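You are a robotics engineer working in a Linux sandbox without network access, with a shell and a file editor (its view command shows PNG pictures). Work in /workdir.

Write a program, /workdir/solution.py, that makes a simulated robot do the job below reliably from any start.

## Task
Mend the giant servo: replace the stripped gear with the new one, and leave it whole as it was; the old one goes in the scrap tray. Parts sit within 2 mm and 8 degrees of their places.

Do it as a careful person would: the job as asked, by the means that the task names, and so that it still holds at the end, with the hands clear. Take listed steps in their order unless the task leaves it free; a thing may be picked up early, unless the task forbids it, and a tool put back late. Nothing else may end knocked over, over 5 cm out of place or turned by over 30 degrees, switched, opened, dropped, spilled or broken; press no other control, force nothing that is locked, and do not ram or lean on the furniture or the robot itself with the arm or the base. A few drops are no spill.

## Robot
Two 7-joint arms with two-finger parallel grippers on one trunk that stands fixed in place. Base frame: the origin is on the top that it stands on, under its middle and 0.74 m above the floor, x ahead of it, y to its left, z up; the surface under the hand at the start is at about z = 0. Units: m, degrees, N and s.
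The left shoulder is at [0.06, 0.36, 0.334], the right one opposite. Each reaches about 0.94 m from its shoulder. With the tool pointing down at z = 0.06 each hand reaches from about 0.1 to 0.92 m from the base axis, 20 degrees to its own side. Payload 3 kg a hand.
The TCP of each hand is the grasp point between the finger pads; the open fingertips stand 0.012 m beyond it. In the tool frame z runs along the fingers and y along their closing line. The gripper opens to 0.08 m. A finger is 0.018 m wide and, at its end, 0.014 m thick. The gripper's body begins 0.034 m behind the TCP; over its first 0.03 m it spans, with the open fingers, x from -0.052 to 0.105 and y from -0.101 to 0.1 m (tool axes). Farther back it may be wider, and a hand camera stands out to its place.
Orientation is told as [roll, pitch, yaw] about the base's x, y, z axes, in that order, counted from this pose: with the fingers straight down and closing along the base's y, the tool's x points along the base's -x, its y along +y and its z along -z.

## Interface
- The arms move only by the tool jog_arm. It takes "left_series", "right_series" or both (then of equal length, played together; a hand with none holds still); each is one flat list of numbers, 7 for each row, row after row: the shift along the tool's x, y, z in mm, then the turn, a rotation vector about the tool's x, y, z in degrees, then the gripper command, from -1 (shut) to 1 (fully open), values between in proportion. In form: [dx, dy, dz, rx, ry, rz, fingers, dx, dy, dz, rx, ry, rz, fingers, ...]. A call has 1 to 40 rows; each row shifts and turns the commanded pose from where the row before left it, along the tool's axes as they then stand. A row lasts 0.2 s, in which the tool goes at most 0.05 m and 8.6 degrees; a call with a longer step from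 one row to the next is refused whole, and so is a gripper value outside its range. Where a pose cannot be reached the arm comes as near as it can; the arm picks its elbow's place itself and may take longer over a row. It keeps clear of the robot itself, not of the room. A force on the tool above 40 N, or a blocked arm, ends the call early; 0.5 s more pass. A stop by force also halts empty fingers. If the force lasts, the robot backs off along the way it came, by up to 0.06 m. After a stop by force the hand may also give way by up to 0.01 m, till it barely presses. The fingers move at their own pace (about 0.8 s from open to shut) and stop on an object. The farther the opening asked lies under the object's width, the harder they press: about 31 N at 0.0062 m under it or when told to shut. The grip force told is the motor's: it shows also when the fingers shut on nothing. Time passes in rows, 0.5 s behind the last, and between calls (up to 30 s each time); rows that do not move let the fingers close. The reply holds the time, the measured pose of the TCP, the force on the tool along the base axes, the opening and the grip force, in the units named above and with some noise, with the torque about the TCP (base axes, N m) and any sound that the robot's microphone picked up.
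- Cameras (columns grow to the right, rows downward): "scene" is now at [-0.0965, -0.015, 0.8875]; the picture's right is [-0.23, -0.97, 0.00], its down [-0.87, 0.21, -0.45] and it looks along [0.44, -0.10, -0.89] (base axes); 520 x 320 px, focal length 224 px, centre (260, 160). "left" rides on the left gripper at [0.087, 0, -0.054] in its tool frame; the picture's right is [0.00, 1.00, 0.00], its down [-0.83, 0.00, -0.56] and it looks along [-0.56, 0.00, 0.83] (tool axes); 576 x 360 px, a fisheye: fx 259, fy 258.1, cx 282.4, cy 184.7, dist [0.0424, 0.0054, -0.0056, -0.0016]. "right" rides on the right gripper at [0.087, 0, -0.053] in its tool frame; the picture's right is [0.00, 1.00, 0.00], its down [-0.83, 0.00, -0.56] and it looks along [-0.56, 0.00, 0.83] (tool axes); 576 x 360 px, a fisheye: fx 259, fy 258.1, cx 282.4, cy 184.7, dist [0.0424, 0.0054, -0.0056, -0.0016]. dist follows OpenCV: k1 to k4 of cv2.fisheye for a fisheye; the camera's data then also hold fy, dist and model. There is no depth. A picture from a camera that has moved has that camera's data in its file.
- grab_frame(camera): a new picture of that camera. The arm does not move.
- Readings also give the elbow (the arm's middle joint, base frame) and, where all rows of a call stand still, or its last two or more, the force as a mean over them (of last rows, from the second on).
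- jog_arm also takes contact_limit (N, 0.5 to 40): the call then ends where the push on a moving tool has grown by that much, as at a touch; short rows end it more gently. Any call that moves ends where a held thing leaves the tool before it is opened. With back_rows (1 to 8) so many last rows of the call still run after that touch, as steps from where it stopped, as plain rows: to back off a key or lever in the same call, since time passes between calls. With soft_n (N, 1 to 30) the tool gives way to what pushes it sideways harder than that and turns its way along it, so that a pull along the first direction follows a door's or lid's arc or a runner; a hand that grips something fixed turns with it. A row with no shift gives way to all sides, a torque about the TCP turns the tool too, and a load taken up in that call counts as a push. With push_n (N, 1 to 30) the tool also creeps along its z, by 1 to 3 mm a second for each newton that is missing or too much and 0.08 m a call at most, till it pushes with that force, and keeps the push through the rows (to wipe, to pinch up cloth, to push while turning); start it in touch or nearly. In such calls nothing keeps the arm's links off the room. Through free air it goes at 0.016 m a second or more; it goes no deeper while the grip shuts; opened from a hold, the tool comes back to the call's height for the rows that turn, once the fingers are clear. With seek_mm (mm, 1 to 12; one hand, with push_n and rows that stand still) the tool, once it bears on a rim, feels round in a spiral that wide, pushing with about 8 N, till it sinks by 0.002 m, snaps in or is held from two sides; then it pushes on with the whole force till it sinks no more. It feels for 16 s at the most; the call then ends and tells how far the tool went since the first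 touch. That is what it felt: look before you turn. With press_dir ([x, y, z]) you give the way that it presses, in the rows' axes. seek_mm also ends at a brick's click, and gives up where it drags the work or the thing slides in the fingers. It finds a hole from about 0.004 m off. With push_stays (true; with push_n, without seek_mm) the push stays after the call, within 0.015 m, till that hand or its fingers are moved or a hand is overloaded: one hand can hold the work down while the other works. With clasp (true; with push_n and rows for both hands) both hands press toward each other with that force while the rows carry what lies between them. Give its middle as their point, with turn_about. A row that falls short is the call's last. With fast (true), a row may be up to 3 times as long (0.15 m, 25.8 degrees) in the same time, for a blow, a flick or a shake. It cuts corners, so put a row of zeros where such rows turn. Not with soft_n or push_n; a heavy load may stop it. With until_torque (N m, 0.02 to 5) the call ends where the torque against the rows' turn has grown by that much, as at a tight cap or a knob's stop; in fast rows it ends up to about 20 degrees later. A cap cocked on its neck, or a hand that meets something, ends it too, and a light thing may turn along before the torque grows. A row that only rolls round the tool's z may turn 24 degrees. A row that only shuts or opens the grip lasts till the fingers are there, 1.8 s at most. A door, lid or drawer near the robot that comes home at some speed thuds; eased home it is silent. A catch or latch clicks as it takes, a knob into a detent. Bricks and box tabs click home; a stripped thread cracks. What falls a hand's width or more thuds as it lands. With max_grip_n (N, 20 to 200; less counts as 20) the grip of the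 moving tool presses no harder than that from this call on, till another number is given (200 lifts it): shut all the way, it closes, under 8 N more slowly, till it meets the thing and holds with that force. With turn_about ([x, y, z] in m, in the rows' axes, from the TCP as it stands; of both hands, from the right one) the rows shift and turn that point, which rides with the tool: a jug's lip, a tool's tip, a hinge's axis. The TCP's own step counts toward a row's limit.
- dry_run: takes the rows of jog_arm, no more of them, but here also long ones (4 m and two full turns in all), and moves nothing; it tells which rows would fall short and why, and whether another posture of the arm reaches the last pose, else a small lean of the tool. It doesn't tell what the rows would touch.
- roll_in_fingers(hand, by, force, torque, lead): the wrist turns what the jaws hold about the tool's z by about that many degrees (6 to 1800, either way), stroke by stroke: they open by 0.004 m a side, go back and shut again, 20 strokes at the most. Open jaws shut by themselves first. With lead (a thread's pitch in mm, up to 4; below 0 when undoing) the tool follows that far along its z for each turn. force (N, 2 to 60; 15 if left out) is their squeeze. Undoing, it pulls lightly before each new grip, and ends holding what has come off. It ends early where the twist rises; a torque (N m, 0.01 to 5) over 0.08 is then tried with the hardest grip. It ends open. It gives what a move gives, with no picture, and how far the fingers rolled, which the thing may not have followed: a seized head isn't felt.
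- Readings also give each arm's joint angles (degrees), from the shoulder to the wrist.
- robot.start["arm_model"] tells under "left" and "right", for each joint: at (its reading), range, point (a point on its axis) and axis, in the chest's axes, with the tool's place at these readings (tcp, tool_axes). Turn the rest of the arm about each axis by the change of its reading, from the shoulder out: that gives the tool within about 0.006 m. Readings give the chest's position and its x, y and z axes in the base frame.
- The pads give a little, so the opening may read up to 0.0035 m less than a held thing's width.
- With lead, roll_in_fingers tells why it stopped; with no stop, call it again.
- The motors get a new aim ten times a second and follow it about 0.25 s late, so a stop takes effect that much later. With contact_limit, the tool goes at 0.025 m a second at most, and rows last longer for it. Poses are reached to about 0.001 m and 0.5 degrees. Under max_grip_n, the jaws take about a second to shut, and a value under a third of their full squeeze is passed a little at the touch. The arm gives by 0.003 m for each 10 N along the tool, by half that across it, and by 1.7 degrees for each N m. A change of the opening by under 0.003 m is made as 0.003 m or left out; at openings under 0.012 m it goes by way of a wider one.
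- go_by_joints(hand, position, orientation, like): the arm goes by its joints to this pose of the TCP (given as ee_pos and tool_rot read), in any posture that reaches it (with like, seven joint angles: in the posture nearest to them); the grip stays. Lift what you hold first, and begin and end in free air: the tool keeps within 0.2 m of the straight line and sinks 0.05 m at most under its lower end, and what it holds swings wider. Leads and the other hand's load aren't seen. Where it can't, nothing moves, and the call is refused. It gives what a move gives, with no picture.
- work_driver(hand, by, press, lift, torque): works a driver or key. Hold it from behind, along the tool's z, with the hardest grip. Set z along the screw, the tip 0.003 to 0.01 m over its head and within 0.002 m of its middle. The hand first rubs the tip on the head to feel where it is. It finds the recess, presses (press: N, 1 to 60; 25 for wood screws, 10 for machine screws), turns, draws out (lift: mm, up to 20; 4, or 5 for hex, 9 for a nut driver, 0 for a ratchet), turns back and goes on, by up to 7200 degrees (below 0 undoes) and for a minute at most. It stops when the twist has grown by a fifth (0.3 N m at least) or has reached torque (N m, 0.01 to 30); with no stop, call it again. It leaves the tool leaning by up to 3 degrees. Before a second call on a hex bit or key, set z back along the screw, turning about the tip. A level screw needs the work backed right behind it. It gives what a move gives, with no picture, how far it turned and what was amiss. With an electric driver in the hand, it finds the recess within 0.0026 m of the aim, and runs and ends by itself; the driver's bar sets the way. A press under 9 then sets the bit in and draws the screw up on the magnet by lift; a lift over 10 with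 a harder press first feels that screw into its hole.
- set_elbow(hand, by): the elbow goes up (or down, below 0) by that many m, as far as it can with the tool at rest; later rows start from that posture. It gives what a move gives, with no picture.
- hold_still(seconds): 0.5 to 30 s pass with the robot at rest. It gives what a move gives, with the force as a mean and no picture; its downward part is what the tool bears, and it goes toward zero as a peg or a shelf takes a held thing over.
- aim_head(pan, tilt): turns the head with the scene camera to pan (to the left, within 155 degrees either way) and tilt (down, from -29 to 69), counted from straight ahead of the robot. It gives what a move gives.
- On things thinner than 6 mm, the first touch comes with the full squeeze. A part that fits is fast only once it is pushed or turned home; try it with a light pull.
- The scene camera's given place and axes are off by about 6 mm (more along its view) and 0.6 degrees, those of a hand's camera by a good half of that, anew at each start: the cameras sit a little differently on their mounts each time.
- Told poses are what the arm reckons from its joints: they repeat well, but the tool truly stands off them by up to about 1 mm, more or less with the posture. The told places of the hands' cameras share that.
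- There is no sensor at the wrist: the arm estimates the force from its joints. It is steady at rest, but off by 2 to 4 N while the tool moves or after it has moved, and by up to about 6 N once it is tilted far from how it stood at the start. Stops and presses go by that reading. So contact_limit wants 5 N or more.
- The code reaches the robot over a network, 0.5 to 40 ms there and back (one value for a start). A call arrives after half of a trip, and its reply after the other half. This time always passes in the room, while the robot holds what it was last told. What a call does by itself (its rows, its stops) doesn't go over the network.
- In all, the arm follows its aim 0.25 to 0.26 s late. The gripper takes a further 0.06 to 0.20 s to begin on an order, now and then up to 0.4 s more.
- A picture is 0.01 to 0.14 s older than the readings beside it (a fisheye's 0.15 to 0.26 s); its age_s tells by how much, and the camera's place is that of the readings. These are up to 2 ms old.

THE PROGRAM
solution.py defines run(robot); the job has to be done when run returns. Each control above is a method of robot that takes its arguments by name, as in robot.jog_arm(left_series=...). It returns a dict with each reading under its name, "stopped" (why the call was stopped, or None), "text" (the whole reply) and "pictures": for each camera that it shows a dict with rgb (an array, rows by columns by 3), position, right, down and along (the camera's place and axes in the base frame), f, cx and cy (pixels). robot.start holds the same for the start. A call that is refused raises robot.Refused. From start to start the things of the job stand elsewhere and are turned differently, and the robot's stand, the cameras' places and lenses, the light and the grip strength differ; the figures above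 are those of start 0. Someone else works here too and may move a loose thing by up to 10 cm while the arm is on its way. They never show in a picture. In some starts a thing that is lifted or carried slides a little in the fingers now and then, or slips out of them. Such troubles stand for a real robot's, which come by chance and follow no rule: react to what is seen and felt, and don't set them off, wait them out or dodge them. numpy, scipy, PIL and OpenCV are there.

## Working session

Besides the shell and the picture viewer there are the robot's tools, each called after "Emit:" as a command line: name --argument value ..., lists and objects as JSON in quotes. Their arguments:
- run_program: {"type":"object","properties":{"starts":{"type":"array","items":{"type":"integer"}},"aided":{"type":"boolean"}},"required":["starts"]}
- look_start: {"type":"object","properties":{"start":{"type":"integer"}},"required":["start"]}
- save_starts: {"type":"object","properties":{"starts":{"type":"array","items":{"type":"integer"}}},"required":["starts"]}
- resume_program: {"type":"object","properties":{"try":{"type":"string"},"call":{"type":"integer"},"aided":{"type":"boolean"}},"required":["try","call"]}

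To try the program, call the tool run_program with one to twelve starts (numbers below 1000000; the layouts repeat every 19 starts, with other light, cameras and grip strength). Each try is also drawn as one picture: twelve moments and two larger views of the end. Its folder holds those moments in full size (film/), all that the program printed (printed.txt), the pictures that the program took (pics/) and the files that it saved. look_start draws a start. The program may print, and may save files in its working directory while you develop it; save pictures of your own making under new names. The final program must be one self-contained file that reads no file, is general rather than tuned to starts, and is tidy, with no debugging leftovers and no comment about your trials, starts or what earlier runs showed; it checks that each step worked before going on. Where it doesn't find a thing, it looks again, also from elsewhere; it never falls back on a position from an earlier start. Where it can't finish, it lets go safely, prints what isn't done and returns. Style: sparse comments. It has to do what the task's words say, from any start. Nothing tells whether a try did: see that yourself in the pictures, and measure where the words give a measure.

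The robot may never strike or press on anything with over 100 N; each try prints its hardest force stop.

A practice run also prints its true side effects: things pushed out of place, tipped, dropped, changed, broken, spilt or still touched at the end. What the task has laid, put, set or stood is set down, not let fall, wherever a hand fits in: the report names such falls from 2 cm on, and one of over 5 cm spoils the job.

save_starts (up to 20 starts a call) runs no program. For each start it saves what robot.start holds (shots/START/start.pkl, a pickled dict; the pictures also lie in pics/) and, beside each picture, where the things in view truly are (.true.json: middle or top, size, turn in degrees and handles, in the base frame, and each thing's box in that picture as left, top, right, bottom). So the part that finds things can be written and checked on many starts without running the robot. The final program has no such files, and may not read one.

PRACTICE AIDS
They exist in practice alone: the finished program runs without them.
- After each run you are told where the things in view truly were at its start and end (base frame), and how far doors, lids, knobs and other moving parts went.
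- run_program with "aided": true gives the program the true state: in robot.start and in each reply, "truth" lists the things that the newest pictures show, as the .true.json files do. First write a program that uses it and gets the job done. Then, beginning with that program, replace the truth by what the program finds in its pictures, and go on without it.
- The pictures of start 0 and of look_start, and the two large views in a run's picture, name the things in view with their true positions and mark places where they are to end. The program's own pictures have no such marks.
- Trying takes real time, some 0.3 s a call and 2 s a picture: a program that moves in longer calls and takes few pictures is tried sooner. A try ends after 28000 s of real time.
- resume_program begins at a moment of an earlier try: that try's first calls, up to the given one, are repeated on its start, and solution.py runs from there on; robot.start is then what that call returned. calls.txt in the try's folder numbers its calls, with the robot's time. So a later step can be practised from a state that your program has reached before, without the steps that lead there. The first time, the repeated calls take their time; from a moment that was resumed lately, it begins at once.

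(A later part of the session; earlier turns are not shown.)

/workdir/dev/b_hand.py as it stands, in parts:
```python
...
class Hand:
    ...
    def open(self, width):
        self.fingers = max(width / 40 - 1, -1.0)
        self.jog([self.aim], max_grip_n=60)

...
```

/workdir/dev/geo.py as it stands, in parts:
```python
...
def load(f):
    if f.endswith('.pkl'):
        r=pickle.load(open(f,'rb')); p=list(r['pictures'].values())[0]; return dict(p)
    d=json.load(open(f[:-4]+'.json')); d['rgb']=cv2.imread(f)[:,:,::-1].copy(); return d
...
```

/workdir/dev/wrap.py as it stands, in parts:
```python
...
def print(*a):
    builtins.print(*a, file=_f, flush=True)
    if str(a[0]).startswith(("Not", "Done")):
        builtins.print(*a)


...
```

```bash
cd /workdir; ls; ls dev; wc -l dev/*.py; cat dev/a_vision.py
```

```text
__pycache__
dev
pics
runs
shots
solution.py
start0
a_vision.py
b_hand.py
base.py
c_job.py
cal0.npy
cal0.py
cal1.py
ev.py
geo.py
kin.py
mk.sh
mkx.sh
mont.py
mpk.py
t1.py
t2.py
t3.py
t4.py
t5.py
t6.py
vis.py
wrap.py
x1.py
  242 dev/a_vision.py
   98 dev/b_hand.py
   52 dev/base.py
  218 dev/c_job.py
   28 dev/cal0.py
   38 dev/cal1.py
   26 dev/ev.py
   40 dev/geo.py
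   21 dev/kin.py
   19 dev/mont.py
   14 dev/mpk.py
   14 dev/t1.py
   23 dev/t2.py
   15 dev/t3.py
    8 dev/t4.py
    9 dev/t5.py
   19 dev/t6.py
   92 dev/vis.py
   71 dev/wrap.py
   27 dev/x1.py
 1074 total
"""Mends the giant servo. Lengths are in mm, angles in degrees; a pose is (x, y, z, yaw)."""
import cv2
import numpy as np
from scipy.optimize import least_squares
from scipy.spatial.transform import Rotation

MAT = 15.0
PIN_GAP = 18.9
UP = np.array([0.0, 0.0, 1.0])


def spin(yaw):
    return Rotation.from_euler("z", yaw, degrees=True).as_matrix()


def place(pose, points):
    return np.asarray(points, float) @ spin(pose[3]).T + pose[:3]


def unplace(pose, points):
    return (np.asarray(points, float) - pose[:3]) @ spin(pose[3])


def shifted(pose, along=0.0, across=0.0, z=None, turn=0.0):
    x, y, own = place(pose, [along, across, 0.0])
    return np.array([x, y, own if z is None else z, pose[3] + turn])


def grid(half_x, half_y, step, z=0.0):
    nx, ny = round(half_x / step), round(half_y / step)
    x, y = np.meshgrid(np.arange(-nx, nx + 1) * step, np.arange(-ny, ny + 1) * step)
    return np.stack([x, y, np.full(x.shape, float(z))], -1)


class View:
    """A picture with its camera; mount corrects the camera's told place and axes."""

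    def __init__(self, picture, mount=np.zeros(6)):
        self.rgb = np.asarray(picture["rgb"], np.float32)
        u, _, vt = np.linalg.svd(np.array([picture[k] for k in ("right", "down", "along")]).T)
        self.told = 1000 * np.array(picture["position"]), u @ vt
        self.focal = np.array([picture["f"], picture.get("fy", picture["f"])])
        self.centre = np.array([picture["cx"], picture["cy"]])
        self.bend = picture["dist"] if picture.get("model") == "fisheye" else None
        self.remount(mount)

    def remount(self, mount):
        eye, axes = self.told
        self.eye = eye + axes @ mount[:3]
        self.axes = axes @ Rotation.from_rotvec(mount[3:], degrees=True).as_matrix()

    def project(self, points):
        q = (points - self.eye) @ self.axes
        if self.bend is None:
            return self.centre + self.focal * q[..., :2] / np.maximum(q[..., 2:], 1.0)
        r = np.linalg.norm(q[..., :2], axis=-1, keepdims=True) + 1e-9
        a = np.minimum(np.arctan2(r, q[..., 2:]), 1.6)
        a = a * np.polyval([*self.bend[::-1], 1.0], a * a)
        return self.centre + self.focal * q[..., :2] * a / r

    def pixels(self, uv, image=None):
        uv = uv.astype(np.float32)
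        image = self.rgb if image is None else image
        return cv2.remap(image, uv[..., 0], uv[..., 1], cv2.INTER_CUBIC)

    def at(self, points, image=None):
        return self.pixels(self.project(points), image)


def ramp(value, low, high):
    return np.clip((value - low) / (high - low), 0, 1)


def contrast(a, b):
    return (a - b) / (np.abs(a + b) + 12)


def red(c):
    r, g, b = np.moveaxis(c, -1, 0)
    return ramp(contrast(r, g + np.maximum(g - b, 0)), 0.1, 0.28)


def blue(c):
    r, g, b = np.moveaxis(c, -1, 0)
    glare = ramp(b, 235, 250) * ramp(g - r, 5, 25)
    return np.maximum(ramp(contrast(b, r), 0.1, 0.3), glare)


def disc_mean(image, radius):
    n = int(np.ceil(radius))
    kernel = (np.linalg.norm(grid(n, n, 1), axis=-1) <= radius).astype(np.float32)
    return cv2.filter2D(image.astype(np.float32), -1, kernel / kernel.sum())


def peak(score):
    return np.unravel_index(np.argmax(score), score.shape)


def spot_servo(view):
    """Rough pose of the shut servo: a red disc on a blue block, amid the dark mat."""
    points = grid(300, 500, 2, 105) + [350, 0, 0]
    rgb = view.at(points)
    is_red, is_blue = red(rgb), blue(rgb)
    score = disc_mean(is_red, 7) * (1 - ramp(disc_mean(is_red, 25), 0.15, 0.3))
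    score *= ramp(disc_mean(is_blue, 28), 0, 0.08)
    best = peak(score / (disc_mean(rgb.mean(2), 45) + 20) ** 2)
    if score[best] < 0.2:
        return None
    reach = np.linalg.norm(points - points[best], axis=-1)
    wheel = np.average(points, (0, 1), is_red * (reach < 24))
    cover = np.average(points, (0, 1), is_blue * (reach < 65) * reach)
    yaw = np.degrees(np.arctan2(*(cover - wheel)[1::-1]))
    return shifted(np.array([*wheel[:2], 0.0, yaw]), PIN_GAP)


def drum(radius, low, high, along=0.0):
    """Outline of an upright cylinder as seen from an eye: points and their directions."""
    a = np.linspace(0, 2 * np.pi, 60, endpoint=False)
    out = np.stack([np.cos(a), np.sin(a), 0 * a], 1)

    def outline(eye):
        points = out * radius + [along, 0, high]
        points[np.sum((eye - points) * out, 1) > 0, 2] = low
        return points, np.cross(UP, out)

    return outline


def block(half_x, half_y, low, high):
    corners = np.array([[1, -1], [1, 1], [-1, 1], [-1, -1]]) * [half_x, half_y]
    normals = np.array([[1, 0], [0, 1], [-1, 0], [0, -1]])

    def outline(eye):
        levels = np.where(np.sum((eye[:2] - corners) * normals, 1) > 0, low, high)
        loop = np.array([[*corners[(i + k) % 4], levels[i]] for i in range(4) for k in (0, 1)])
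        points, ways = [], []
        for a, b in zip(loop, np.roll(loop, -1, 0)):
            length = np.linalg.norm(b - a)
            for s in np.arange(2, length - 1.9, 2.5):
                points.append(a + (b - a) * s / length)
                ways.append((b - a) / length)
        return np.array(points), np.array(ways)

    return outline


def find_edges(view, points, ways, colour, reach):
    """Where the colour really ends near each outline point: pixel, normal and trust."""
    uv = view.project(points)
    way = view.project(points + 0.1 * ways) - uv
    way /= np.linalg.norm(way, axis=1, keepdims=True) + 1e-12
    normal = way[:, ::-1] * [-1, 1]
    steps = np.arange(-reach - 2.5, reach + 2.6, 0.5)
    line = uv[:, None] + steps[:, None] * normal[:, None]
    profile = sum(view.pixels(line + k * way[:, None]) for k in (-1, 0, 1)) / 3
    slope = np.linalg.norm(profile[:, 2:] - profile[:, :-2], axis=2)[:, 3:-3]
    light = (profile[:, 8:] + profile[:, :-8]).mean(2) / 2
    tint = colour(profile)
    merit = ramp(slope / (light + 20), 0, 0.25) ** 0.5 * ramp(tint[:, :-8] - tint[:, 8:], 0, 1)
    crest = (slope[:, 1:-1] >= slope[:, :-2]) & (slope[:, 1:-1] > slope[:, 2:])
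    steps = steps[5:-5]
    merit = merit[:, 1:-1] * crest * np.exp(-0.8 * (steps / reach) ** 2)
    i, k = np.arange(len(uv)), merit.argmax(1)
    a, b, c = slope[i, k], slope[i, k + 1], slope[i, k + 2]
    offset = steps[k] + 0.25 * np.clip((a - c) / np.minimum(a - 2 * b + c, -1e-6), -1, 1)
    inside = np.all((uv > 4) & (uv < np.array(view.rgb.shape[1::-1]) - 5), 1)
    return uv + offset[:, None] * normal, normal, ramp(merit[i, k], 0.05, 0.4) * inside


def fit_outlines(views, shapes, pose, reaches, calibrate=False):
    """Fits x, y, yaw (and the camera's mount); also gives the share of the outline met."""
    pose = np.array(pose, float)
    prior = np.array([50, 50, 20, 3, 3, 5, 0.5, 0.5, 0.5][: 9 if calibrate else 3])
    x = np.zeros(len(prior))

    def moved(x):
        if calibrate:
            for view in views:
                view.remount(x[3:])
        return pose + [x[0], x[1], 0, x[2]]

    def misses(x):
        now = moved(x)
        return np.concatenate([np.sum((view.project(place(now, own)) - uv) * normal, 1)
                               for view, own, uv, normal, _ in found])

    for reach in reaches:
        now, found = moved(x), []
        for view in views:
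            for outline, colour in shapes:
                own, ways = outline(unplace(now, view.eye))
                edges = find_edges(view, place(now, own), ways @ spin(now[3]).T, colour, reach)
                found.append((view, own, *edges))
        trust = np.concatenate([entry[-1] for entry in found])
        x = least_squares(lambda x: np.r_[misses(x) * trust, 0.5 * x / prior], x,
                          loss="cauchy", f_scale=reach / 6).x
    return moved(x), np.mean((np.abs(misses(x)) < 1.2) & (trust > 0.3)), x[3:]


def find_teeth(view, pose, height, reach):
    """Middle of a gear's ring of 40 teeth near the pose, and how strongly it shows."""
    step, radius = 0.2, 14.2
    ring = grid(radius + 1.5, radius + 1.5, step)
    band = np.exp(-0.5 * ((np.linalg.norm(ring, axis=-1) - radius) / 0.35) ** 2)
    wave = band / band.sum() * np.exp(40j * np.arctan2(ring[..., 1], ring[..., 0]))
    half = reach + radius + 1.5
    image = np.log(view.at(place(pose, grid(half, half, step, height))).mean(2).clip(0) + 8)
    score = np.hypot(*(cv2.matchTemplate(image, part.astype(np.float32), cv2.TM_CCORR)
                       for part in (wave.real, wave.imag)))
    row, col = peak(score)
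    middle = (len(score) - 1) / 2
    return shifted(pose, (col - middle) * step, (row - middle) * step), score[row, col]


def detail(view):
    grey = np.log(view.rgb.mean(2) + 10)
    return cv2.GaussianBlur(grey, (0, 0), 1.0) - cv2.GaussianBlur(grey, (0, 0), 4.0)


class Landmark:
    """How the servo's plate edges and near bracket look, to follow it once it is open."""

    def __init__(self, view, pose):
        plate = grid(69, 44, 1, 27).reshape(-1, 3)
        rim = ((np.abs(plate[:, 1]) > 35) | (plate[:, 0] < -60)) & (plate[:, 0] < 30)
        bracket = grid(4.5, 12, 0.5, 58).reshape(-1, 3) - [43.5, 0, 0]
        self.points = np.vstack([plate[rim], bracket])[None]
        self.looks = view.at(place(pose, self.points), detail(view))[0]

    def follow(self, view, pose):
        image = detail(view)

        def looks(x):
            return view.at(place(pose + [x[0], x[1], 0, x[2]], self.points), image)[0]

        x = max(([dx, dy, turn] for dx in range(-4, 5) for dy in range(-4, 5)
                 for turn in (-3, -1.5, 0, 1.5, 3)), key=lambda x: looks(x) @ self.looks)
        x = np.array(x, float)
        for _ in range(6):
            slopes = np.array([looks(x + d) - looks(x - d) for d in 0.3 * np.eye(3)]).T / 0.6
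            x += np.linalg.lstsq(slopes, self.looks - looks(x), rcond=None)[0].clip(-1, 1)
        return pose + [x[0], x[1], 0, x[2]], np.corrcoef(looks(x), self.looks)[0, 1]
```

```bash
cd /workdir; cat dev/b_hand.py; cat dev/c_job.py
```

```text
class Trouble(Exception):
    pass


class Slip(Trouble):
    pass


def tool_axes(aim):
    turn = Rotation.from_euler("xyz", aim[:2:-1], degrees=True).as_matrix()
    return turn @ np.diag([-1.0, 1.0, -1.0])


class Hand:
    """One arm. Its aim and its reading are (x, y, z, yaw, pitch, roll)."""

    def __init__(self, robot, side):
        self.robot, self.side = robot, side
        self.mount = np.zeros(6)
        self.fingers = 1.0
        self.heard = ""
        self.aim = np.zeros(6)
        self.read(robot.start)
        self.aim = self.at.copy()

    def read(self, reply):
        turn = np.array(reply[self.side + "_tool_rot"][::-1], float)
        turn[0] += 360 * round((self.aim[3] - turn[0]) / 360)
        self.at = np.r_[1000 * np.array(reply[self.side + "_ee_pos"]), turn]
        self.width = 1000 * reply[self.side + "_gripper_width"]
        self.force = np.array(reply[self.side + "_wrist_force"])
        self.stopped = reply.get("stopped")
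        self.heard += "".join(s for s in reply.get("text", "").split("\n") if "heard" in s)

    def jog(self, aims, **options):
        """Plays one row for each aim; False if the call was stopped."""
        for first in range(0, len(aims), 40):
            rows = []
            for aim in aims[first:first + 40]:
                axes = tool_axes(self.aim)
                turn = Rotation.from_matrix(axes.T @ tool_axes(aim)).as_rotvec(degrees=True)
                rows += [*(axes.T @ (aim[:3] - self.aim[:3])), *turn, self.fingers]
                self.aim = aim.copy()
            series = {self.side + "_series": [float(v) for v in rows]}
            self.read(self.robot.jog_arm(**series, **options))
            if self.stopped:
                if "as much as was asked" in self.stopped:
                    self.aim[2] = self.at[2]
                else:
                    self.aim = self.at.copy()
                return False
        return True

    def path(self, goals, pace):
        aims, last = [], self.aim
        for goal in goals:
            goal = np.r_[goal, np.zeros(6 - len(goal))]
            way = goal - last
            count = int(np.ceil(max(np.linalg.norm(way[:3]) / pace, np.linalg.norm(way[3:]) / 8)))
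            if count:
                aims += [last + way * k / count for k in range(1, count + 1)] + [goal]
            last = goal
        return aims or [last]

    def go(self, *goals, pace=30):
        aims = self.path(goals, pace)
        if not self.jog(aims + aims[-1:] * 2):
            raise (Slip if "left the tool" in self.stopped else Trouble)(self.stopped)
        if np.linalg.norm(self.at[:3] - self.aim[:3]) > 5:
            self.aim = self.at.copy()
            raise Trouble("a place is out of reach")

    def settle(self, goal, within=0.35, axes=(1, 1, 1)):
        """Nudges the aim till the reading is at the goal."""
        for _ in range(4):
            miss = (goal[:3] - self.at[:3]) * axes
            if np.linalg.norm(miss) < within:
                break
            self.jog([self.aim + [*miss, 0, 0, 0]])

    def lower(self, z, limit, pace=1.0):
        """Goes straight down; True if it touches something on the way."""
        goal = np.r_[self.aim[:2], z, self.aim[3:]]
        return not self.jog(self.path([goal], pace), contact_limit=limit)

    def rise(self, z, pace=8):
        if z > self.aim[2]:
            self.jog(self.path([np.r_[self.aim[:2], z, self.aim[3:]]], pace))

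    def open(self, width):
        self.fingers = max(width / 40 - 1, -1.0)
        self.jog([self.aim], max_grip_n=60)

    def look(self):
        picture = self.robot.grab_frame(camera=self.side)["pictures"][self.side]
        return View(picture, self.mount)


class Part:
    def __init__(self, name, along, seat, height, width, disc=None, shape=None):
        self.name, self.along, self.seat = name, along, seat
        self.height, self.width, self.disc, self.shape = height, width, disc, shape
        self.pose = None
        self.hold = None
        self.fast = True


WHEEL = (drum(15.85, 6.2, 12.0), red)
COVER = (block(36.6, 17.15, 0.4, 28.0), blue)
SHUT = [(drum(15.85, 107.2, 113.0, -PIN_GAP), red), (block(36.6, 17.15, 69.4, 97.0), blue)]
CRUISE = 145.0
SHOULDER = np.array([60.0, -360.0])


def lean_for(pose):
    """The least lean of the tool that keeps the wrist far enough from the shoulder."""
    leans = (0, 10, -10, 20, -20, 30, -30)
    room = [np.linalg.norm(shifted(pose, 210 * np.sin(np.radians(a)))[:2] - SHOULDER) for a in leans]
    return leans[np.argmax(np.minimum(room, 315))]


class Job:
    def __init__(self, robot):
        self.robot = robot
        self.hand, self.other = Hand(robot, "right"), Hand(robot, "left")
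        self.wheel = Part("wheel", -PIN_GAP, 101, 13, 31, shape=WHEEL)
        self.cover = Part("cover", 0, 69, 28, 34.6, shape=COVER)
        self.output = Part("output gear", -PIN_GAP, 85, 22, 26.4, disc=6)
        self.brass = Part("brass gear", 0, 79, 10, 26.4, disc=5)
        self.old = Part("stripped gear", PIN_GAP, 74, 10, 26.4, disc=5)
        self.new = Part("new gear", PIN_GAP, 74, 10, 26.4, disc=5)

    def travel(self, goal, height=CRUISE, pace=30):
        aim = self.hand.aim
        goal = np.r_[goal[:4], goal[4] if len(goal) > 4 else lean_for(goal)]
        height = max(height, aim[2], goal[2])
        self.hand.go([*aim[:2], height, *aim[3:]], [*goal[:2], height, *goal[3:]], goal, pace=pace)

    def find_servo(self):
        hand, other = self.hand, self.other
        other.go([*other.aim[:2], 400, 0], [450, 480, 400, 0], pace=45)
        rough = spot_servo(View(self.robot.start["pictures"]["scene"]))
        self.travel([rough[0] + 30, rough[1], 320, 0], 320, 45)
        rough = spot_servo(hand.look())
        self.note("rough", rough)
        self.travel([rough[0] + 75, rough[1], 200, 0], pace=45)
        rough = spot_servo(hand.look())
        self.note("rough", rough)
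        views = []
        for turn, ahead, z in ((-90, 25, 145), (90, 25, 145), (0, -20, 145), (0, 0, 200), (0, 30, 145)):
            self.travel(shifted(shifted(rough, turn=turn), ahead, z=z))
            views.append(hand.look())
        self.servo, met, hand.mount = fit_outlines(views, SHUT, rough, (20, 14, 8, 4, 2.5, 2), True)
        self.note("servo", self.servo, met, hand.mount)
        self.landmark = Landmark(views[-1], self.servo)

    def check_servo(self):
        self.travel(shifted(self.servo, 30, z=CRUISE))
        view = self.hand.look()
        self.servo, match = self.landmark.follow(view, self.servo)
        self.note("servo", self.servo, match)
        return view

    def seat(self, part):
        return shifted(self.servo, part.along, z=part.seat)

    def grip(self, part, above):
        hand = self.hand
        part.lean = lean_for(part.pose)
        goal = shifted(part.pose, 9 * np.sin(np.radians(part.lean)), z=part.pose[2] + above)
        goal = np.r_[goal, part.lean]
        hand.fingers = (part.width + 15) / 40 - 1
        self.travel(goal + [0, 0, part.height + 8, 0, 0], goal[2] + part.height + 8)
        hand.go(goal + [0, 0, 3, 0, 0], pace=8)
        hand.lower(goal[2], 12, 1.5)
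        hand.settle(goal)
        hand.open(0)
        if abs(hand.width - part.width) > 2:
            raise Slip("missed the " + part.name)
        part.hold = unplace(hand.at[:4], part.pose[:3]) * [1, 0, 1]
        self.note("gripped", hand.at, part.hold, hand.width, hand.force)
        hand.look()

    def held(self, part):
        if abs(self.hand.width - part.width) > 2 or "left the tool" in str(self.hand.stopped):
            raise Slip("lost the " + part.name)

    def take_off(self, part):
        hand = self.hand
        self.check_servo()
        part.pose = self.seat(part)
        self.grip(part, {self.cover: 22, self.wheel: 14}.get(part, 11.5))
        if part is self.cover and part.fast:
            hand.heard = ""
            base = np.r_[hand.aim[:2], hand.at[2], hand.aim[3:]]
            for k in range(12):
                pull = [0, 0, 2.5 + 0.25 * k, 0, 0, 0]
                hand.jog([base + pull + [0, 0, 0, 0, 0, (0, 2.5, -2.5)[k % 3]]])
                self.note("rock", k, hand.at - base, hand.force)
                if "pop" in hand.heard:
                    break
            else:
                hand.go(base)
                raise Trouble("the cover does not come off")
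            hand.go(base + pull)
        part.fast = False
        self.lift(part)

    def lift(self, part):
        hand = self.hand
        hand.rise(hand.aim[2] + 16, 3)
        self.held(part)
        hand.look()

    def set_down(self, part, pose):
        hand = self.hand
        goal = shifted(pose, -part.hold[0], z=pose[2] + max(-part.hold[2], 12))
        self.travel(goal + [0, 0, 9, 0], pace=25)
        hand.look()
        self.held(part)
        touched = hand.lower(goal[2] - 4, 6)
        self.held(part)
        self.note("down", touched, hand.at, goal)
        part.pose = np.r_[place(hand.at[:4], part.hold)[:2], pose[2], hand.at[3]]
        hand.open(part.width + 10)
        hand.rise(hand.aim[2] + part.height + 10)

    def measure(self, part):
        self.hand.fingers = (part.width + 15) / 40 - 1
        goal = shifted(part.pose, 62, z=part.pose[2] + 50)
        if abs(unplace(self.servo, goal[:3])[0]) < 85:
            goal[2] = 95
        self.travel(goal)
        view = self.hand.look()
        if part.shape:
            part.pose, met, _ = fit_outlines([view], [part.shape], part.pose, (12, 6, 3, 2))
        else:
            part.pose, met = find_teeth(view, part.pose, part.disc, 8)
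        self.note("measured " + part.name, part.pose, met)

    def fetch(self, part):
        self.measure(part)
        self.grip(part, {self.cover: 22, self.wheel: 14}.get(part, 12.7))
        self.lift(part)

    def fit(self, part):
        hand = self.hand
        self.check_servo()
        self.held(part)
        goal = shifted(self.seat(part), -part.hold[0], z=part.seat - part.hold[2])
        clear = {self.wheel: 10, self.cover: 16}.get(part, 17)
        for dx, dy in [(0, 0), (1.2, 0), (-1.2, 0), (0, 1.2), (0, -1.2)]:
            aim = shifted(goal, dx, dy)
            self.travel(np.r_[aim + [0, 0, clear, 0], part.lean], 0, pace=8)
            hand.settle(aim, axes=(1, 1, 0))
            if not dx and not dy:
                hand.look()
            self.held(part)
            hand.heard = ""
            touched = hand.lower(goal[2] - 3, 7)
            self.held(part)
            self.note("insert", touched, hand.at - np.r_[goal, 0, 0], hand.force)
            if part.shape and hand.at[2] - goal[2] < 2.5:
                hand.lower(goal[2] - 12, 27)
                self.note("press", hand.at - np.r_[goal, 0, 0], hand.force, hand.heard)
                if "snap" in hand.heard:
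                    break
            elif hand.at[2] - goal[2] < 1.3:
                break
            hand.rise(goal[2] + clear, 4)
        else:
            raise Trouble("the " + part.name + " does not go on")
        hand.open(part.width + 12)
        hand.rise(CRUISE)

    def shift(self, part, deliver):
        for _ in range(4):
            try:
                if part.pose is None:
                    self.take_off(part)
                else:
                    self.fetch(part)
                return deliver(part)
            except Slip as slip:
                self.note("SLIP", part.name, str(slip), self.hand.at)
                self.hand.look()
                self.hand.open(50)
                self.hand.rise(CRUISE)
                self.travel(shifted(self.hand.aim[:4], 40, z=200))
                self.hand.look()
                t = self.true({"wheel": "servo wheel", "cover": "gear cover"}.get(part.name, part.name))
                self.note("LIES", t)
                part.pose = np.r_[t[:2], t[2] - part.height / 2, self.servo[3]]
                if t[4] > 5:
                    raise Trouble("tilted")
                if np.linalg.norm(part.pose[:3] - self.seat(part)[:3]) < 4:
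                    part.pose = None

    def scrap(self, part):
        self.travel(shifted(shifted(self.home, -250, -80, turn=-90), 40, z=CRUISE))
        self.hand.look()
        self.set_down(self.old, np.r_[self.true("scrap tray")[:2], 19, 0])

    def run(self):
        self.find_servo()
        home = self.home = self.servo.copy()
        spots = {self.wheel: (-95, -72), self.cover: (155, -72), self.output: (90, -72), self.brass: (-150, -72)}
        for part, spot in spots.items():
            self.shift(part, lambda part: self.set_down(part, shifted(home, *spot, z=MAT)))
        self.shift(self.old, self.scrap)
        self.new.pose = np.r_[self.true("new gear")[:2], 25, home[3]]
        for part in (self.new, self.brass, self.output, self.cover, self.wheel):
            self.shift(part, self.fit)
        self.check_servo()
```

```bash
cd /workdir; cat dev/wrap.py; cat dev/ev.py; cat dev/mpk.py; cat dev/geo.py; cat dev/mk.sh dev/mkx.sh; ls runs; du -sh runs; df -h /workdir
```

```text
import json, traceback, builtins
_f = open("dev.txt", "w")


def print(*a):
    builtins.print(*a, file=_f, flush=True)
    if str(a[0]).startswith(("Not", "Done")):
        builtins.print(*a)


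np.set_printoptions(precision=2, suppress=True, linewidth=220)
NAMES = ("servo wheel", "gear cover", "output gear", "brass gear", "stripped gear", "new gear", "giant servo", "scrap tray", "giant servo leaflet")


class Spy:
    def __init__(s, robot):
        s.r, s.start, s.Refused, s.n, s.known, s.log, s.last = robot, robot.start, robot.Refused, 0, {}, [], robot.start
        s.see(robot.start)

    def see(s, rep):
        for t in rep.get("truth", []):
            if t["name"] in NAMES and "centre" in t:
                now = [round(1000 * v) for v in t["centre"]] + [t.get("yaw"), t.get("tilt")]
                old = s.known.get(t["name"])
                if old != now:
                    p = np.array(s.last["right_ee_pos"]) * 1000
                    rel = np.array(now[:3]) - p
                    print("      T[%d] %s %s" % (s.n, t["name"], now), "rel %s" % rel.round(1) if np.linalg.norm(rel) < 30 else "")
                s.known[t["name"]] = now

    def __getattr__(s, name):
        def call(**k):
            rep = getattr(s.r, name)(**k)
            s.n += 1
            if "right_ee_pos" in rep:
                s.last = rep
                extra = [l[:150] for l in rep["text"].split("\n") if not l.startswith(("left_", "right_", "chest", "head", "clock", "right joints", "left joints", "truth", "stops so far")) and "as much as was asked" not in l]
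                if extra:
                    print("      X[%d] t=%.1f" % (s.n, rep["clock"]), extra)
            s.see(rep)
            s.log.append(dict(n=s.n, call=name, args={a: b for a, b in k.items() if "series" not in a}, truth=dict(s.known),
                              read={a: b for a, b in s.last.items() if a.startswith("right_") or a == "clock"}))
            return rep
        return call


def note(self, *a):
    print("[%d]" % self.robot.n, *[np.round(v, 3) if isinstance(v, (float, np.floating)) else v for v in a])
    self.robot.log[-1].setdefault("notes", []).append([v.tolist() if hasattr(v, "tolist") else v for v in a])


Job.note = note
Job.true = lambda self, name: np.array(self.robot.known[name], float)
_run = globals().get("run") or (lambda robot: Job(robot).run())


def run(robot):
    spy = Spy(robot)
    try:
        _run(spy)
    except Exception:
        print(traceback.format_exc()[-700:])
        try:
            spy.grab_frame(camera="right")
            spy.grab_frame(camera="scene")
        except Exception:
            pass
    print("END t=%.0f calls=%d" % (spy.last["clock"], spy.n), spy.known)
    json.dump(spy.log, open("log.json", "w"))
import sys,json,numpy as np,re,os
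np.set_printoptions(precision=1,suppress=True,linewidth=200)
W={'servo wheel':30.7,'gear cover':34.6}
for d in sys.argv[1:]:
    L=json.load(open(d+'/log.json'));print('==',d,len(L))
    prev=None;ref={}
    for e in L:
        r=e['read'];p=np.array(r['right_ee_pos'])*1000;w=r['right_gripper_width']*1000;yaw=r['right_tool_rot'][2];pit=r['right_tool_rot'][1]
        for n,t in e['truth'].items():
            if prev is None or n not in prev['truth']: continue
            o=prev['truth'][n];rel=np.array(t[:3])-p;held=np.linalg.norm(rel[:2])<12 and abs(rel[2])<30 and abs(w-W.get(n,26.3))<1.5 and r['right_grip_force']>10
            c,s=np.cos(np.radians(yaw)),np.sin(np.radians(yaw));loc=np.array([c*rel[0]+s*rel[1],-s*rel[0]+c*rel[1],rel[2],(t[3]-yaw+180)%360-180,t[4]])
            if held and t!=o:
                if n in ref:
                    dd=loc-ref[n];dd[3]=(dd[3]+180)%360-180
                    if (np.abs(dd)>[1.8,1.8,1.8,2.5,2.5]).any() and abs(pit-ref['pit'])<1 and not(n=='output gear' and abs(w-26.3)>2): print('  slide',e['n'],n,dd,'z',p[2].round());ref[n]=loc
                else: ref[n]=loc;ref['pit']=pit
            elif not held:
                was=ref.pop(n,None)
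                if was is None and (np.linalg.norm(np.array(t[:3])-o[:3])>3 or abs(t[3]-o[3])>4): print('  moved',e['n'],n,o,'->',t,'hand',p)
        for nt in e.get('notes',[]):
            if nt[0] in('SLIP','LIES'): print('  ',e['n'],str(nt)[:170])
        prev=e
    f=d+'/dev.txt' if os.path.exists(d+'/dev.txt') else d+'/printed.txt'
    for l in open(f):
        if 'X[' in l and ('stopped in' in l or 'reach' in l or 'thud' in l): print('  ',l.strip().replace("'stops so far: 1, the hardest at 40 N'",'')[:150])
import sys,pickle,cv2,numpy as np,argparse
a=argparse.ArgumentParser();a.add_argument('files',nargs='+');a.add_argument('-o',default='/tmp/m1.png');a.add_argument('-c',type=int,default=2);a.add_argument('-s',type=float,default=1);a.add_argument('--crop',type=int,nargs=4);a.add_argument('-g',type=float,default=1)
a=a.parse_args();ims=[]
for f in a.files:
    if f.endswith('.pkl'):
        r=pickle.load(open(f,'rb'));im=list(r['pictures'].values())[0]['rgb'][:,:,::-1]
    else: im=cv2.imread(f)
    if a.crop: im=im[a.crop[1]:a.crop[3],a.crop[0]:a.crop[2]]
    im=cv2.resize(im,None,fx=a.s,fy=a.s,interpolation=cv2.INTER_CUBIC);im=(255*(im/255.)**a.g).astype(np.uint8)
    cv2.putText(im,f.split('/')[-1][:-4],(5,18),0,0.6,(0,255,255),2);ims.append(im)
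h=max(i.shape[0] for i in ims);w=max(i.shape[1] for i in ims);rows=(len(ims)+a.c-1)//a.c
W=np.zeros((rows*h,a.c*w,3),np.uint8)
for k,i in enumerate(ims): W[k//a.c*h:k//a.c*h+i.shape[0],k%a.c*w:k%a.c*w+i.shape[1]]=i
cv2.imwrite(a.o,W)
import numpy as np, cv2, json, pickle
from scipy.spatial.transform import Rotation as Rot
from scipy.optimize import least_squares
np.set_printoptions(precision=4,suppress=True,linewidth=200)
def load(f):
    if f.endswith('.pkl'):
        r=pickle.load(open(f,'rb')); p=list(r['pictures'].values())[0]; return dict(p)
    d=json.load(open(f[:-4]+'.json')); d['rgb']=cv2.imread(f)[:,:,::-1].copy(); return d
def pose(p,cal=np.zeros(6)):
    R=np.array([p['right'],p['down'],p['along']],float).T
    u,_,vt=np.linalg.svd(R);R=u@vt
    return np.array(p['position'])+R@cal[:3], R@Rot.from_rotvec(cal[3:]).as_matrix()
def proj(p,X,cal=np.zeros(6)):
    c,R=pose(p,cal); q=(np.asarray(X,float)-c)@R
    r=np.hypot(q[...,0],q[...,1])+1e-12; th=np.arctan2(r,q[...,2]); k=p['dist']; t2=th*th
    d=th*(1+t2*(k[0]+t2*(k[1]+t2*(k[2]+t2*k[3]))))/r
    return np.stack([p['cx']+p['f']*d*q[...,0],p['cy']+p['fy']*d*q[...,1]],-1)
def ray(p,uv,cal=np.zeros(6)):
    c,R=pose(p,cal); uv=np.asarray(uv,float)
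    x=(uv[...,0]-p['cx'])/p['f'];y=(uv[...,1]-p['cy'])/p['fy'];d=np.hypot(x,y)+1e-12;th=d.copy();k=p['dist']
    for _ in range(8):
        t2=th*th; th=d/(1+t2*(k[0]+t2*(k[1]+t2*(k[2]+t2*k[3]))))
    v=np.stack([np.sin(th)*x/d,np.sin(th)*y/d,np.cos(th)],-1)
    return c,v@R.T
def ortho(p,origin,ex,ey,w,h,res,cal=np.zeros(6),grid=0.01,gamma=1):
    u=np.arange(-w/2,w/2,res);v=np.arange(h/2,-h/2,-res);U,V=np.meshgrid(u,v)
    X=np.array(origin)+U[...,None]*np.array(ex)+V[...,None]*np.array(ey)
    uv=proj(p,X,cal).astype(np.float32)
    im=cv2.remap(p['rgb'][:,:,::-1],uv[...,0],uv[...,1],cv2.INTER_CUBIC)
    im=(255*(im/255.)**gamma).astype(np.uint8)
    if grid:
        ou=np.dot(origin,ex);ov=np.dot(origin,ey);o=im.copy()
        for g in np.arange(np.ceil((ou-w/2)/grid),(ou+w/2)/grid):
            x=int(round((g*grid-ou+w/2)/res));cv2.line(o,(x,0),(x,im.shape[0]),(0,255,0),1);cv2.putText(im,'%d'%round(g*grid*1000),(x+2,12),0,0.4,(0,255,255))
        for g in np.arange(np.ceil((ov-h/2)/grid),(ov+h/2)/grid):
            y=int(round((ov+h/2-g*grid)/res));cv2.line(o,(0,y),(im.shape[1],y),(0,255,0),1);cv2.putText(im,'%d'%round(g*grid*1000),(2,y-2),0,0.4,(0,255,255))
        im=cv2.addWeighted(im,0.75,o,0.25,0)
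    return im
def circ(c,r,n=72):
    a=np.linspace(0,2*np.pi,n,endpoint=False);return np.array(c)+r*np.stack([np.cos(a),np.sin(a),0*a],-1)
cd /workdir/dev; cat a_vision.py b_hand.py c_job.py wrap.py > ../solution.py; python3 -m py_compile ../solution.py; wc -l ../solution.py
cd /workdir/dev; cat a_vision.py b_hand.py c_job.py $1 wrap.py > ../solution.py; python3 -m py_compile ../solution.py
002_start0
003_start0
004_start0
005_start0
006_start0
007_start0
008_start0
009_start0
010_start0
011_start0
012_start0
013_start0
013_start1
013_start3
014_start3
015_start3
016_start1
016_start13
016_start15
016_start19
016_start2
016_start3
016_start4
016_start5
016_start6
016_start7
016_start8
016_start9
435M	runs
Filesystem      Size  Used Avail Use% Mounted on
/dev/vda        252G  1.9G   80G   3% /
```

```bash
cd /workdir; python3 dev/ev.py runs/016_start* 2>&1 | cut -c1-200 | head -80; ls runs/016_start1 runs/016_start1/pics | head -30
```

```text
== runs/016_start1 196
  slide 103 stripped gear [  0.3   0.1  -0.6 -22.1  -1. ] z 40.0
== runs/016_start13 237
  slide 124 new gear [-1.8  0.1 -0.5  7.9  0. ] z 145.0
== runs/016_start15 196
  slide 29 servo wheel [  0.4   0.6   0.5 -18.    0. ] z 38.0
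   158 ['SLIP', 'output gear', 'missed the output gear', [346.8, 201.1, 27.7, 90.2, -0.1, 0.0]]
   163 ['LIES', [346.0, 201.0, 26.0, -89.0, 0.0]]
   189 ['SLIP', 'cover', 'stopped in row 5 (right hand): the held thing left the tool; the commanded pose is now the measured one', [347.6, 266.29999999999995, 144.8, 90.2, 0.2,
  moved 191 gear cover [402, 270, 37, -75.0, 132] -> [418, 274, 29, -75.0, 180] hand [347.7 266.5 145. ]
   194 ['LIES', [418.0, 274.0, 29.0, -75.0, 180.0]]
   X[158] t=216.2 [, 'stopped in row 1 (right hand): the force on the tool passed its limit at 40 N (the readings are from after the stop); the commanded
   X[189] t=263.4 [, 'stopped in row 5 (right hand): the held thing left the tool; the commanded pose is now the measured one']
== runs/016_start19 53
== runs/016_start2 218
   X[105] t=143.4 [, 'stopped in row 1 (right hand): the force on the tool passed its limit at 40 N (the readings are from after the stop); the commanded
== runs/016_start3 211
   X[69] t=92.7 [, 'stopped in row 1 (right hand): the force on the tool passed its limit at 40 N (the readings are from after the stop); the commanded p
== runs/016_start4 226
  slide 123 new gear [-0.4  0.2  0.3 -3.   0. ] z 145.0
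  slide 193 gear cover [ -0.4   0.7 -16.4   1.    0. ] z 53.0
== runs/016_start5 246
== runs/016_start6 240
  slide 46 gear cover [ 0.2 -0.2  0.3  0.1 -3. ] z 94.0
   X[108] t=142.7 [, 'stopped in row 1 (right hand): the force on the tool passed its limit at 40 N (the readings are from after the stop); the commanded
== runs/016_start7 233
  moved 130 servo wheel [347, 15, 22, -90.0, 0] -> [275, -21, 22, -55.0, 0] hand [344.4  24.6  65.4]
   205 ['SLIP', 'wheel', 'missed the wheel', [345.9, 16.6, 28.299999999999997, 90.3, 0.1, 0.0]]
   210 ['LIES', [275.0, -21.0, 22.0, -55.0, 0.0]]
== runs/016_start8 227
  slide 145 brass gear [ -0.8   0.6   0.7 -17.    0. ] z 145.0
  slide 168 output gear [ -0.4   0.6  -0.2 -15.   -1. ] z 114.0
== runs/016_start9 219
runs/016_start1:
calls.txt
film
film.png
log.json
pics
printed.txt
solution.py

runs/016_start1/pics:
000_left.json
000_left.png
000_right.json
000_right.png
000_scene.json
000_scene.png
004_right.json
004_right.png
006_right.json
006_right.png
008_right.json
008_right.png
011_right.json
011_right.png
013_right.json
013_right.png
016_right.json
016_right.png
018_right.json
018_right.png
```

View /workdir/start0/pics/000_scene.png

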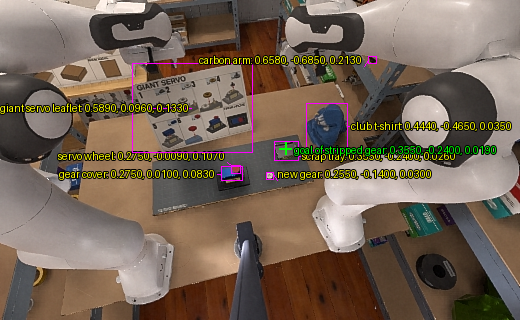

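```bash
cd /workdir; cat > dev/sh.py <<'E'
import sys,json,numpy as np
np.set_printoptions(precision=1,suppress=True,linewidth=220)
L=json.load(open(sys.argv[1]+'/log.json'));a,b=int(sys.argv[2]),int(sys.argv[3]);name=sys.argv[4] if len(sys.argv)>4 else None
for e in L:
    if a<=e['n']<=b:
        r=e['read'];print(e['n'],e['call'][:4],e['args'],'t%.1f'%r['clock'],np.array(r['right_ee_pos'])*1000,np.array(r['right_tool_rot']),'F',np.array(r['right_wrist_force']),'w%.1f g%.0f'%(r['right_gripper_width']*1000,r['right_grip_force']),e['truth'].get(name,''),[n[0] for n in e.get('notes',[])] or '')
E
python3 dev/sh.py runs/016_start15 152 160 "output gear"; python3 dev/sh.py runs/016_start2 101 108 "stripped gear"; python3 dev/sh.py runs/016_start3 65 72 "output gear"; python3 dev/sh.py runs/016_start6 104 111 "stripped gear"
```

```text
152 jog_ {} t211.3 [347.8 201.8  30.8] [ 0.   0.  90.2] F [0.1 0.1 0.3] w41.1 g0 [347, 200, 26, -89.0, 0] 
153 jog_ {'contact_limit': 12} t212.4 [348.1 202.2  27.7] [ 0.  -0.1 90.2] F [-0.1  0.8  1.8] w41.1 g0 [347, 200, 26, -89.0, 0] 
154 jog_ {} t213.2 [346.9 200.7  27.8] [ 0.   0.  90.2] F [0.2 0.5 0.6] w41.1 g0 [347, 200, 26, -89.0, 0] 
155 jog_ {} t213.9 [348.3 202.   27.9] [ 0.   0.  90.2] F [-0.3  0.5  0.5] w41.1 g0 [347, 200, 26, -89.0, 0] 
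156 jog_ {} t214.6 [347.2 201.6  27.7] [ 0.  -0.1 90.2] F [0.5 1.5 2.5] w41.1 g0 [347, 200, 26, -89.0, 0] 
157 jog_ {} t215.3 [347.  201.6  27.7] [ 0.  -0.1 90.2] F [0.3 1.8 2.8] w41.1 g0 [347, 200, 26, -89.0, 0] 
158 jog_ {'max_grip_n': 60} t216.2 [346.8 201.1  27.7] [ 0.  -0.1 90.2] F [-0.6  0.2  2.1] w35.9 g0 [346, 201, 26, -89.0, 0] ['SLIP']
159 grab {'camera': 'right'} t216.2 [346.8 201.1  27.7] [ 0.  -0.1 90.2] F [-0.6  0.2  2.1] w35.9 g0 [346, 201, 26, -89.0, 0] 
160 jog_ {'max_grip_n': 60} t217.8 [346.9 201.1  27.7] [ 0.  -0.1 90.2] F [-0.6  0.7  0.7] w50.0 g0 [346, 201, 26, -89.0, 0] 
101 grab {'camera': 'right'} t136.6 [ 395.5 -139.6  145. ] [0.2 0.1 0.6] F [-0.3  1.3 -1. ] w26.3 g31 [396, -140, 138, -180.0, 1] 
102 jog_ {} t139.4 [ 356.  -139.7   40.7] [-0.2  0.1  0. ] F [-0.8 -0.1  0.8] w26.3 g32 [357, -140, 34, 180.0, 0] 
103 grab {'camera': 'right'} t139.4 [ 356.  -139.7   40.7] [-0.2  0.1  0. ] F [-0.8 -0.1  0.8] w26.3 g32 [357, -140, 34, 180.0, 0] 
104 jog_ {'contact_limit': 6} t142.5 [ 355.9 -139.5   31.1] [0.  0.  0.1] F [-1.5  0.4  0.4] w26.3 g31 [357, -140, 25, 180.0, 1] ['down']
105 jog_ {'max_grip_n': 60} t143.4 [ 355.9 -139.5   31.1] [0.  0.  0.1] F [0.  1.  0.2] w36.1 g0 [357, -140, 24, 180.0, 0] 
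106 jog_ {} t144.7 [ 355.5 -139.9   51. ] [0.  0.  0.1] F [-0.6  0.1 -1.3] w36.1 g0 [357, -140, 24, 180.0, 0] 
107 jog_ {} t150.1 [255.   22.5  75.4] [-0.2  0.1 89.9] F [-0.4  0.3 -0.6] w41.1 g0 [357, -140, 24, 180.0, 0] 
108 grab {'camera': 'right'} t150.1 [255.   22.5  75.4] [-0.2  0.1 89.9] F [-0.4  0.3 -0.6] w41.1 g0 [357, -140, 24, 180.0, 0] ['measured new gear']
65 grab {'camera': 'right'} t85.1 [225.5  42.3 112.9] [ 0.  0. 90.] F [-0.3  1.  -0.6] w26.4 g28 [226, 40, 112, -90.0, 0] 
66 jog_ {} t89.2 [298.4 151.8  35.9] [ 0.  0. 90.] F [-1.   0.6  0.4] w26.4 g28 [298, 150, 35, -90.0, 0] 
67 grab {'camera': 'right'} t89.2 [298.4 151.8  35.9] [ 0.  0. 90.] F [-1.   0.6  0.4] w26.4 g28 [298, 150, 35, -90.0, 0] 
68 jog_ {'contact_limit': 6} t91.9 [297.9 152.1  27.3] [ 0.  0. 90.] F [-0.8  0.7  0.5] w26.4 g28 [298, 150, 27, -90.0, 0] ['down']
69 jog_ {'max_grip_n': 60} t92.7 [297.8 151.9  27.5] [ 0.  0. 90.] F [-1.4 -0.3  1. ] w36.3 g0 [298, 150, 26, -90.0, 0] 
70 jog_ {} t94.2 [297.2 151.8  59.4] [ 0.  0. 90.] F [-1.5  1.2 -0.2] w36.3 g0 [298, 150, 26, -90.0, 0] 
71 jog_ {} t96.9 [225.8  90.5 144.9] [ 0.  0. 90.] F [-0.6  0.5  0.1] w36.3 g0 [298, 150, 26, -90.0, 0] 
72 grab {'camera': 'right'} t96.9 [225.8  90.5 144.9] [ 0.  0. 90.] F [-0.6  0.5  0.1] w36.3 g0 [298, 150, 26, -90.0, 0] ['servo']
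104 grab {'camera': 'right'} t136.0 [ 396.2 -139.6  144.8] [0.1 0.  0.1] F [-1.6  1.5 -0.9] w26.1 g42 [396, -140, 138, -180.0, 0] 
105 jog_ {} t138.7 [ 355.3 -138.5   40.2] [ 0.1 -0.1  0.2] F [-0.5  1.4  0.1] w26.1 g42 [356, -138, 34, -180.0, 0] 
106 grab {'camera': 'right'} t138.7 [ 355.3 -138.5   40.2] [ 0.1 -0.1  0.2] F [-0.5  1.4  0.1] w26.1 g42 [356, -138, 34, -180.0, 0] 
107 jog_ {'contact_limit': 6} t141.8 [ 355.4 -138.8   31.4] [ 0.  -0.1  0.2] F [-1.   0.8 -1. ] w26.1 g43 [356, -139, 25, -180.0, 0] ['down']
108 jog_ {'max_grip_n': 60} t142.7 [ 355.4 -138.8   31.4] [0.  0.  0.2] F [ 0.5  1.1 -2.4] w36.0 g0 [356, -139, 24, -180.0, 0] 
109 jog_ {} t144.0 [ 355.  -139.1   51. ] [0.1 0.  0.2] F [-1.3  1.  -4.1] w36.0 g0 [356, -139, 24, -180.0, 0] 
110 jog_ {} t149.3 [255.4  21.9  75. ] [-0.1  0.1 89.8] F [ 0.3  2.3 -0.1] w41.2 g0 [356, -139, 24, -180.0, 0] 
111 grab {'camera': 'right'} t149.3 [255.4  21.9  75. ] [-0.1  0.1 89.8] F [ 0.3  2.3 -0.1] w41.2 g0 [356, -139, 24, -180.0, 0] ['measured new gear']
```

```bash
cd /workdir; ls runs/016_start15/pics/*.png | sed 's/.*\///' | tr '\n' ' '; python3 dev/mpk.py runs/016_start15/pics/{004_right,110_right,159_right,194_right}.png -c 2 -s 1.3
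```

```text
000_left.png 000_right.png 000_scene.png 004_right.png 006_right.png 008_right.png 011_right.png 013_right.png 016_right.png 018_right.png 020_right.png 031_right.png 033_right.png 036_right.png 042_right.png 053_right.png 059_right.png 061_right.png 068_right.png 078_right.png 081_right.png 083_right.png 090_right.png 100_right.png 102_right.png 105_right.png 111_right.png 121_right.png 123_right.png 126_right.png 128_right.png 134_right.png 140_right.png 142_right.png 144_right.png 148_right.png 154_right.png 160_right.png 162_right.png 165_right.png 171_right.png 177_right.png 187_right.png 192_right.png 194_right.png 199_right.png 201_right.png 204_right.png 206_right.png 212_right.png 217_right.png 219_right.png 221_right.png 226_right.png 227_right.png 228_scene.png [ WARN:0@0.044] global loadsave.cpp:275 findDecoder imread_('runs/016_start15/pics/110_right.png'): can't open/read file: check file path/integrity
Traceback (most recent call last):
  File "/workdir/dev/mpk.py", line 9, in <module>
    im=cv2.resize(im,None,fx=a.s,fy=a.s,interpolation=cv2.INTER_CUBIC);im=(255*(im/255.)**a.g).astype(np.uint8)
cv2.error: OpenCV(4.12.0) /io/opencv/modules/imgproc/src/resize.cpp:4208: error: (-215:Assertion failed) !ssize.empty() in function 'resize'
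```

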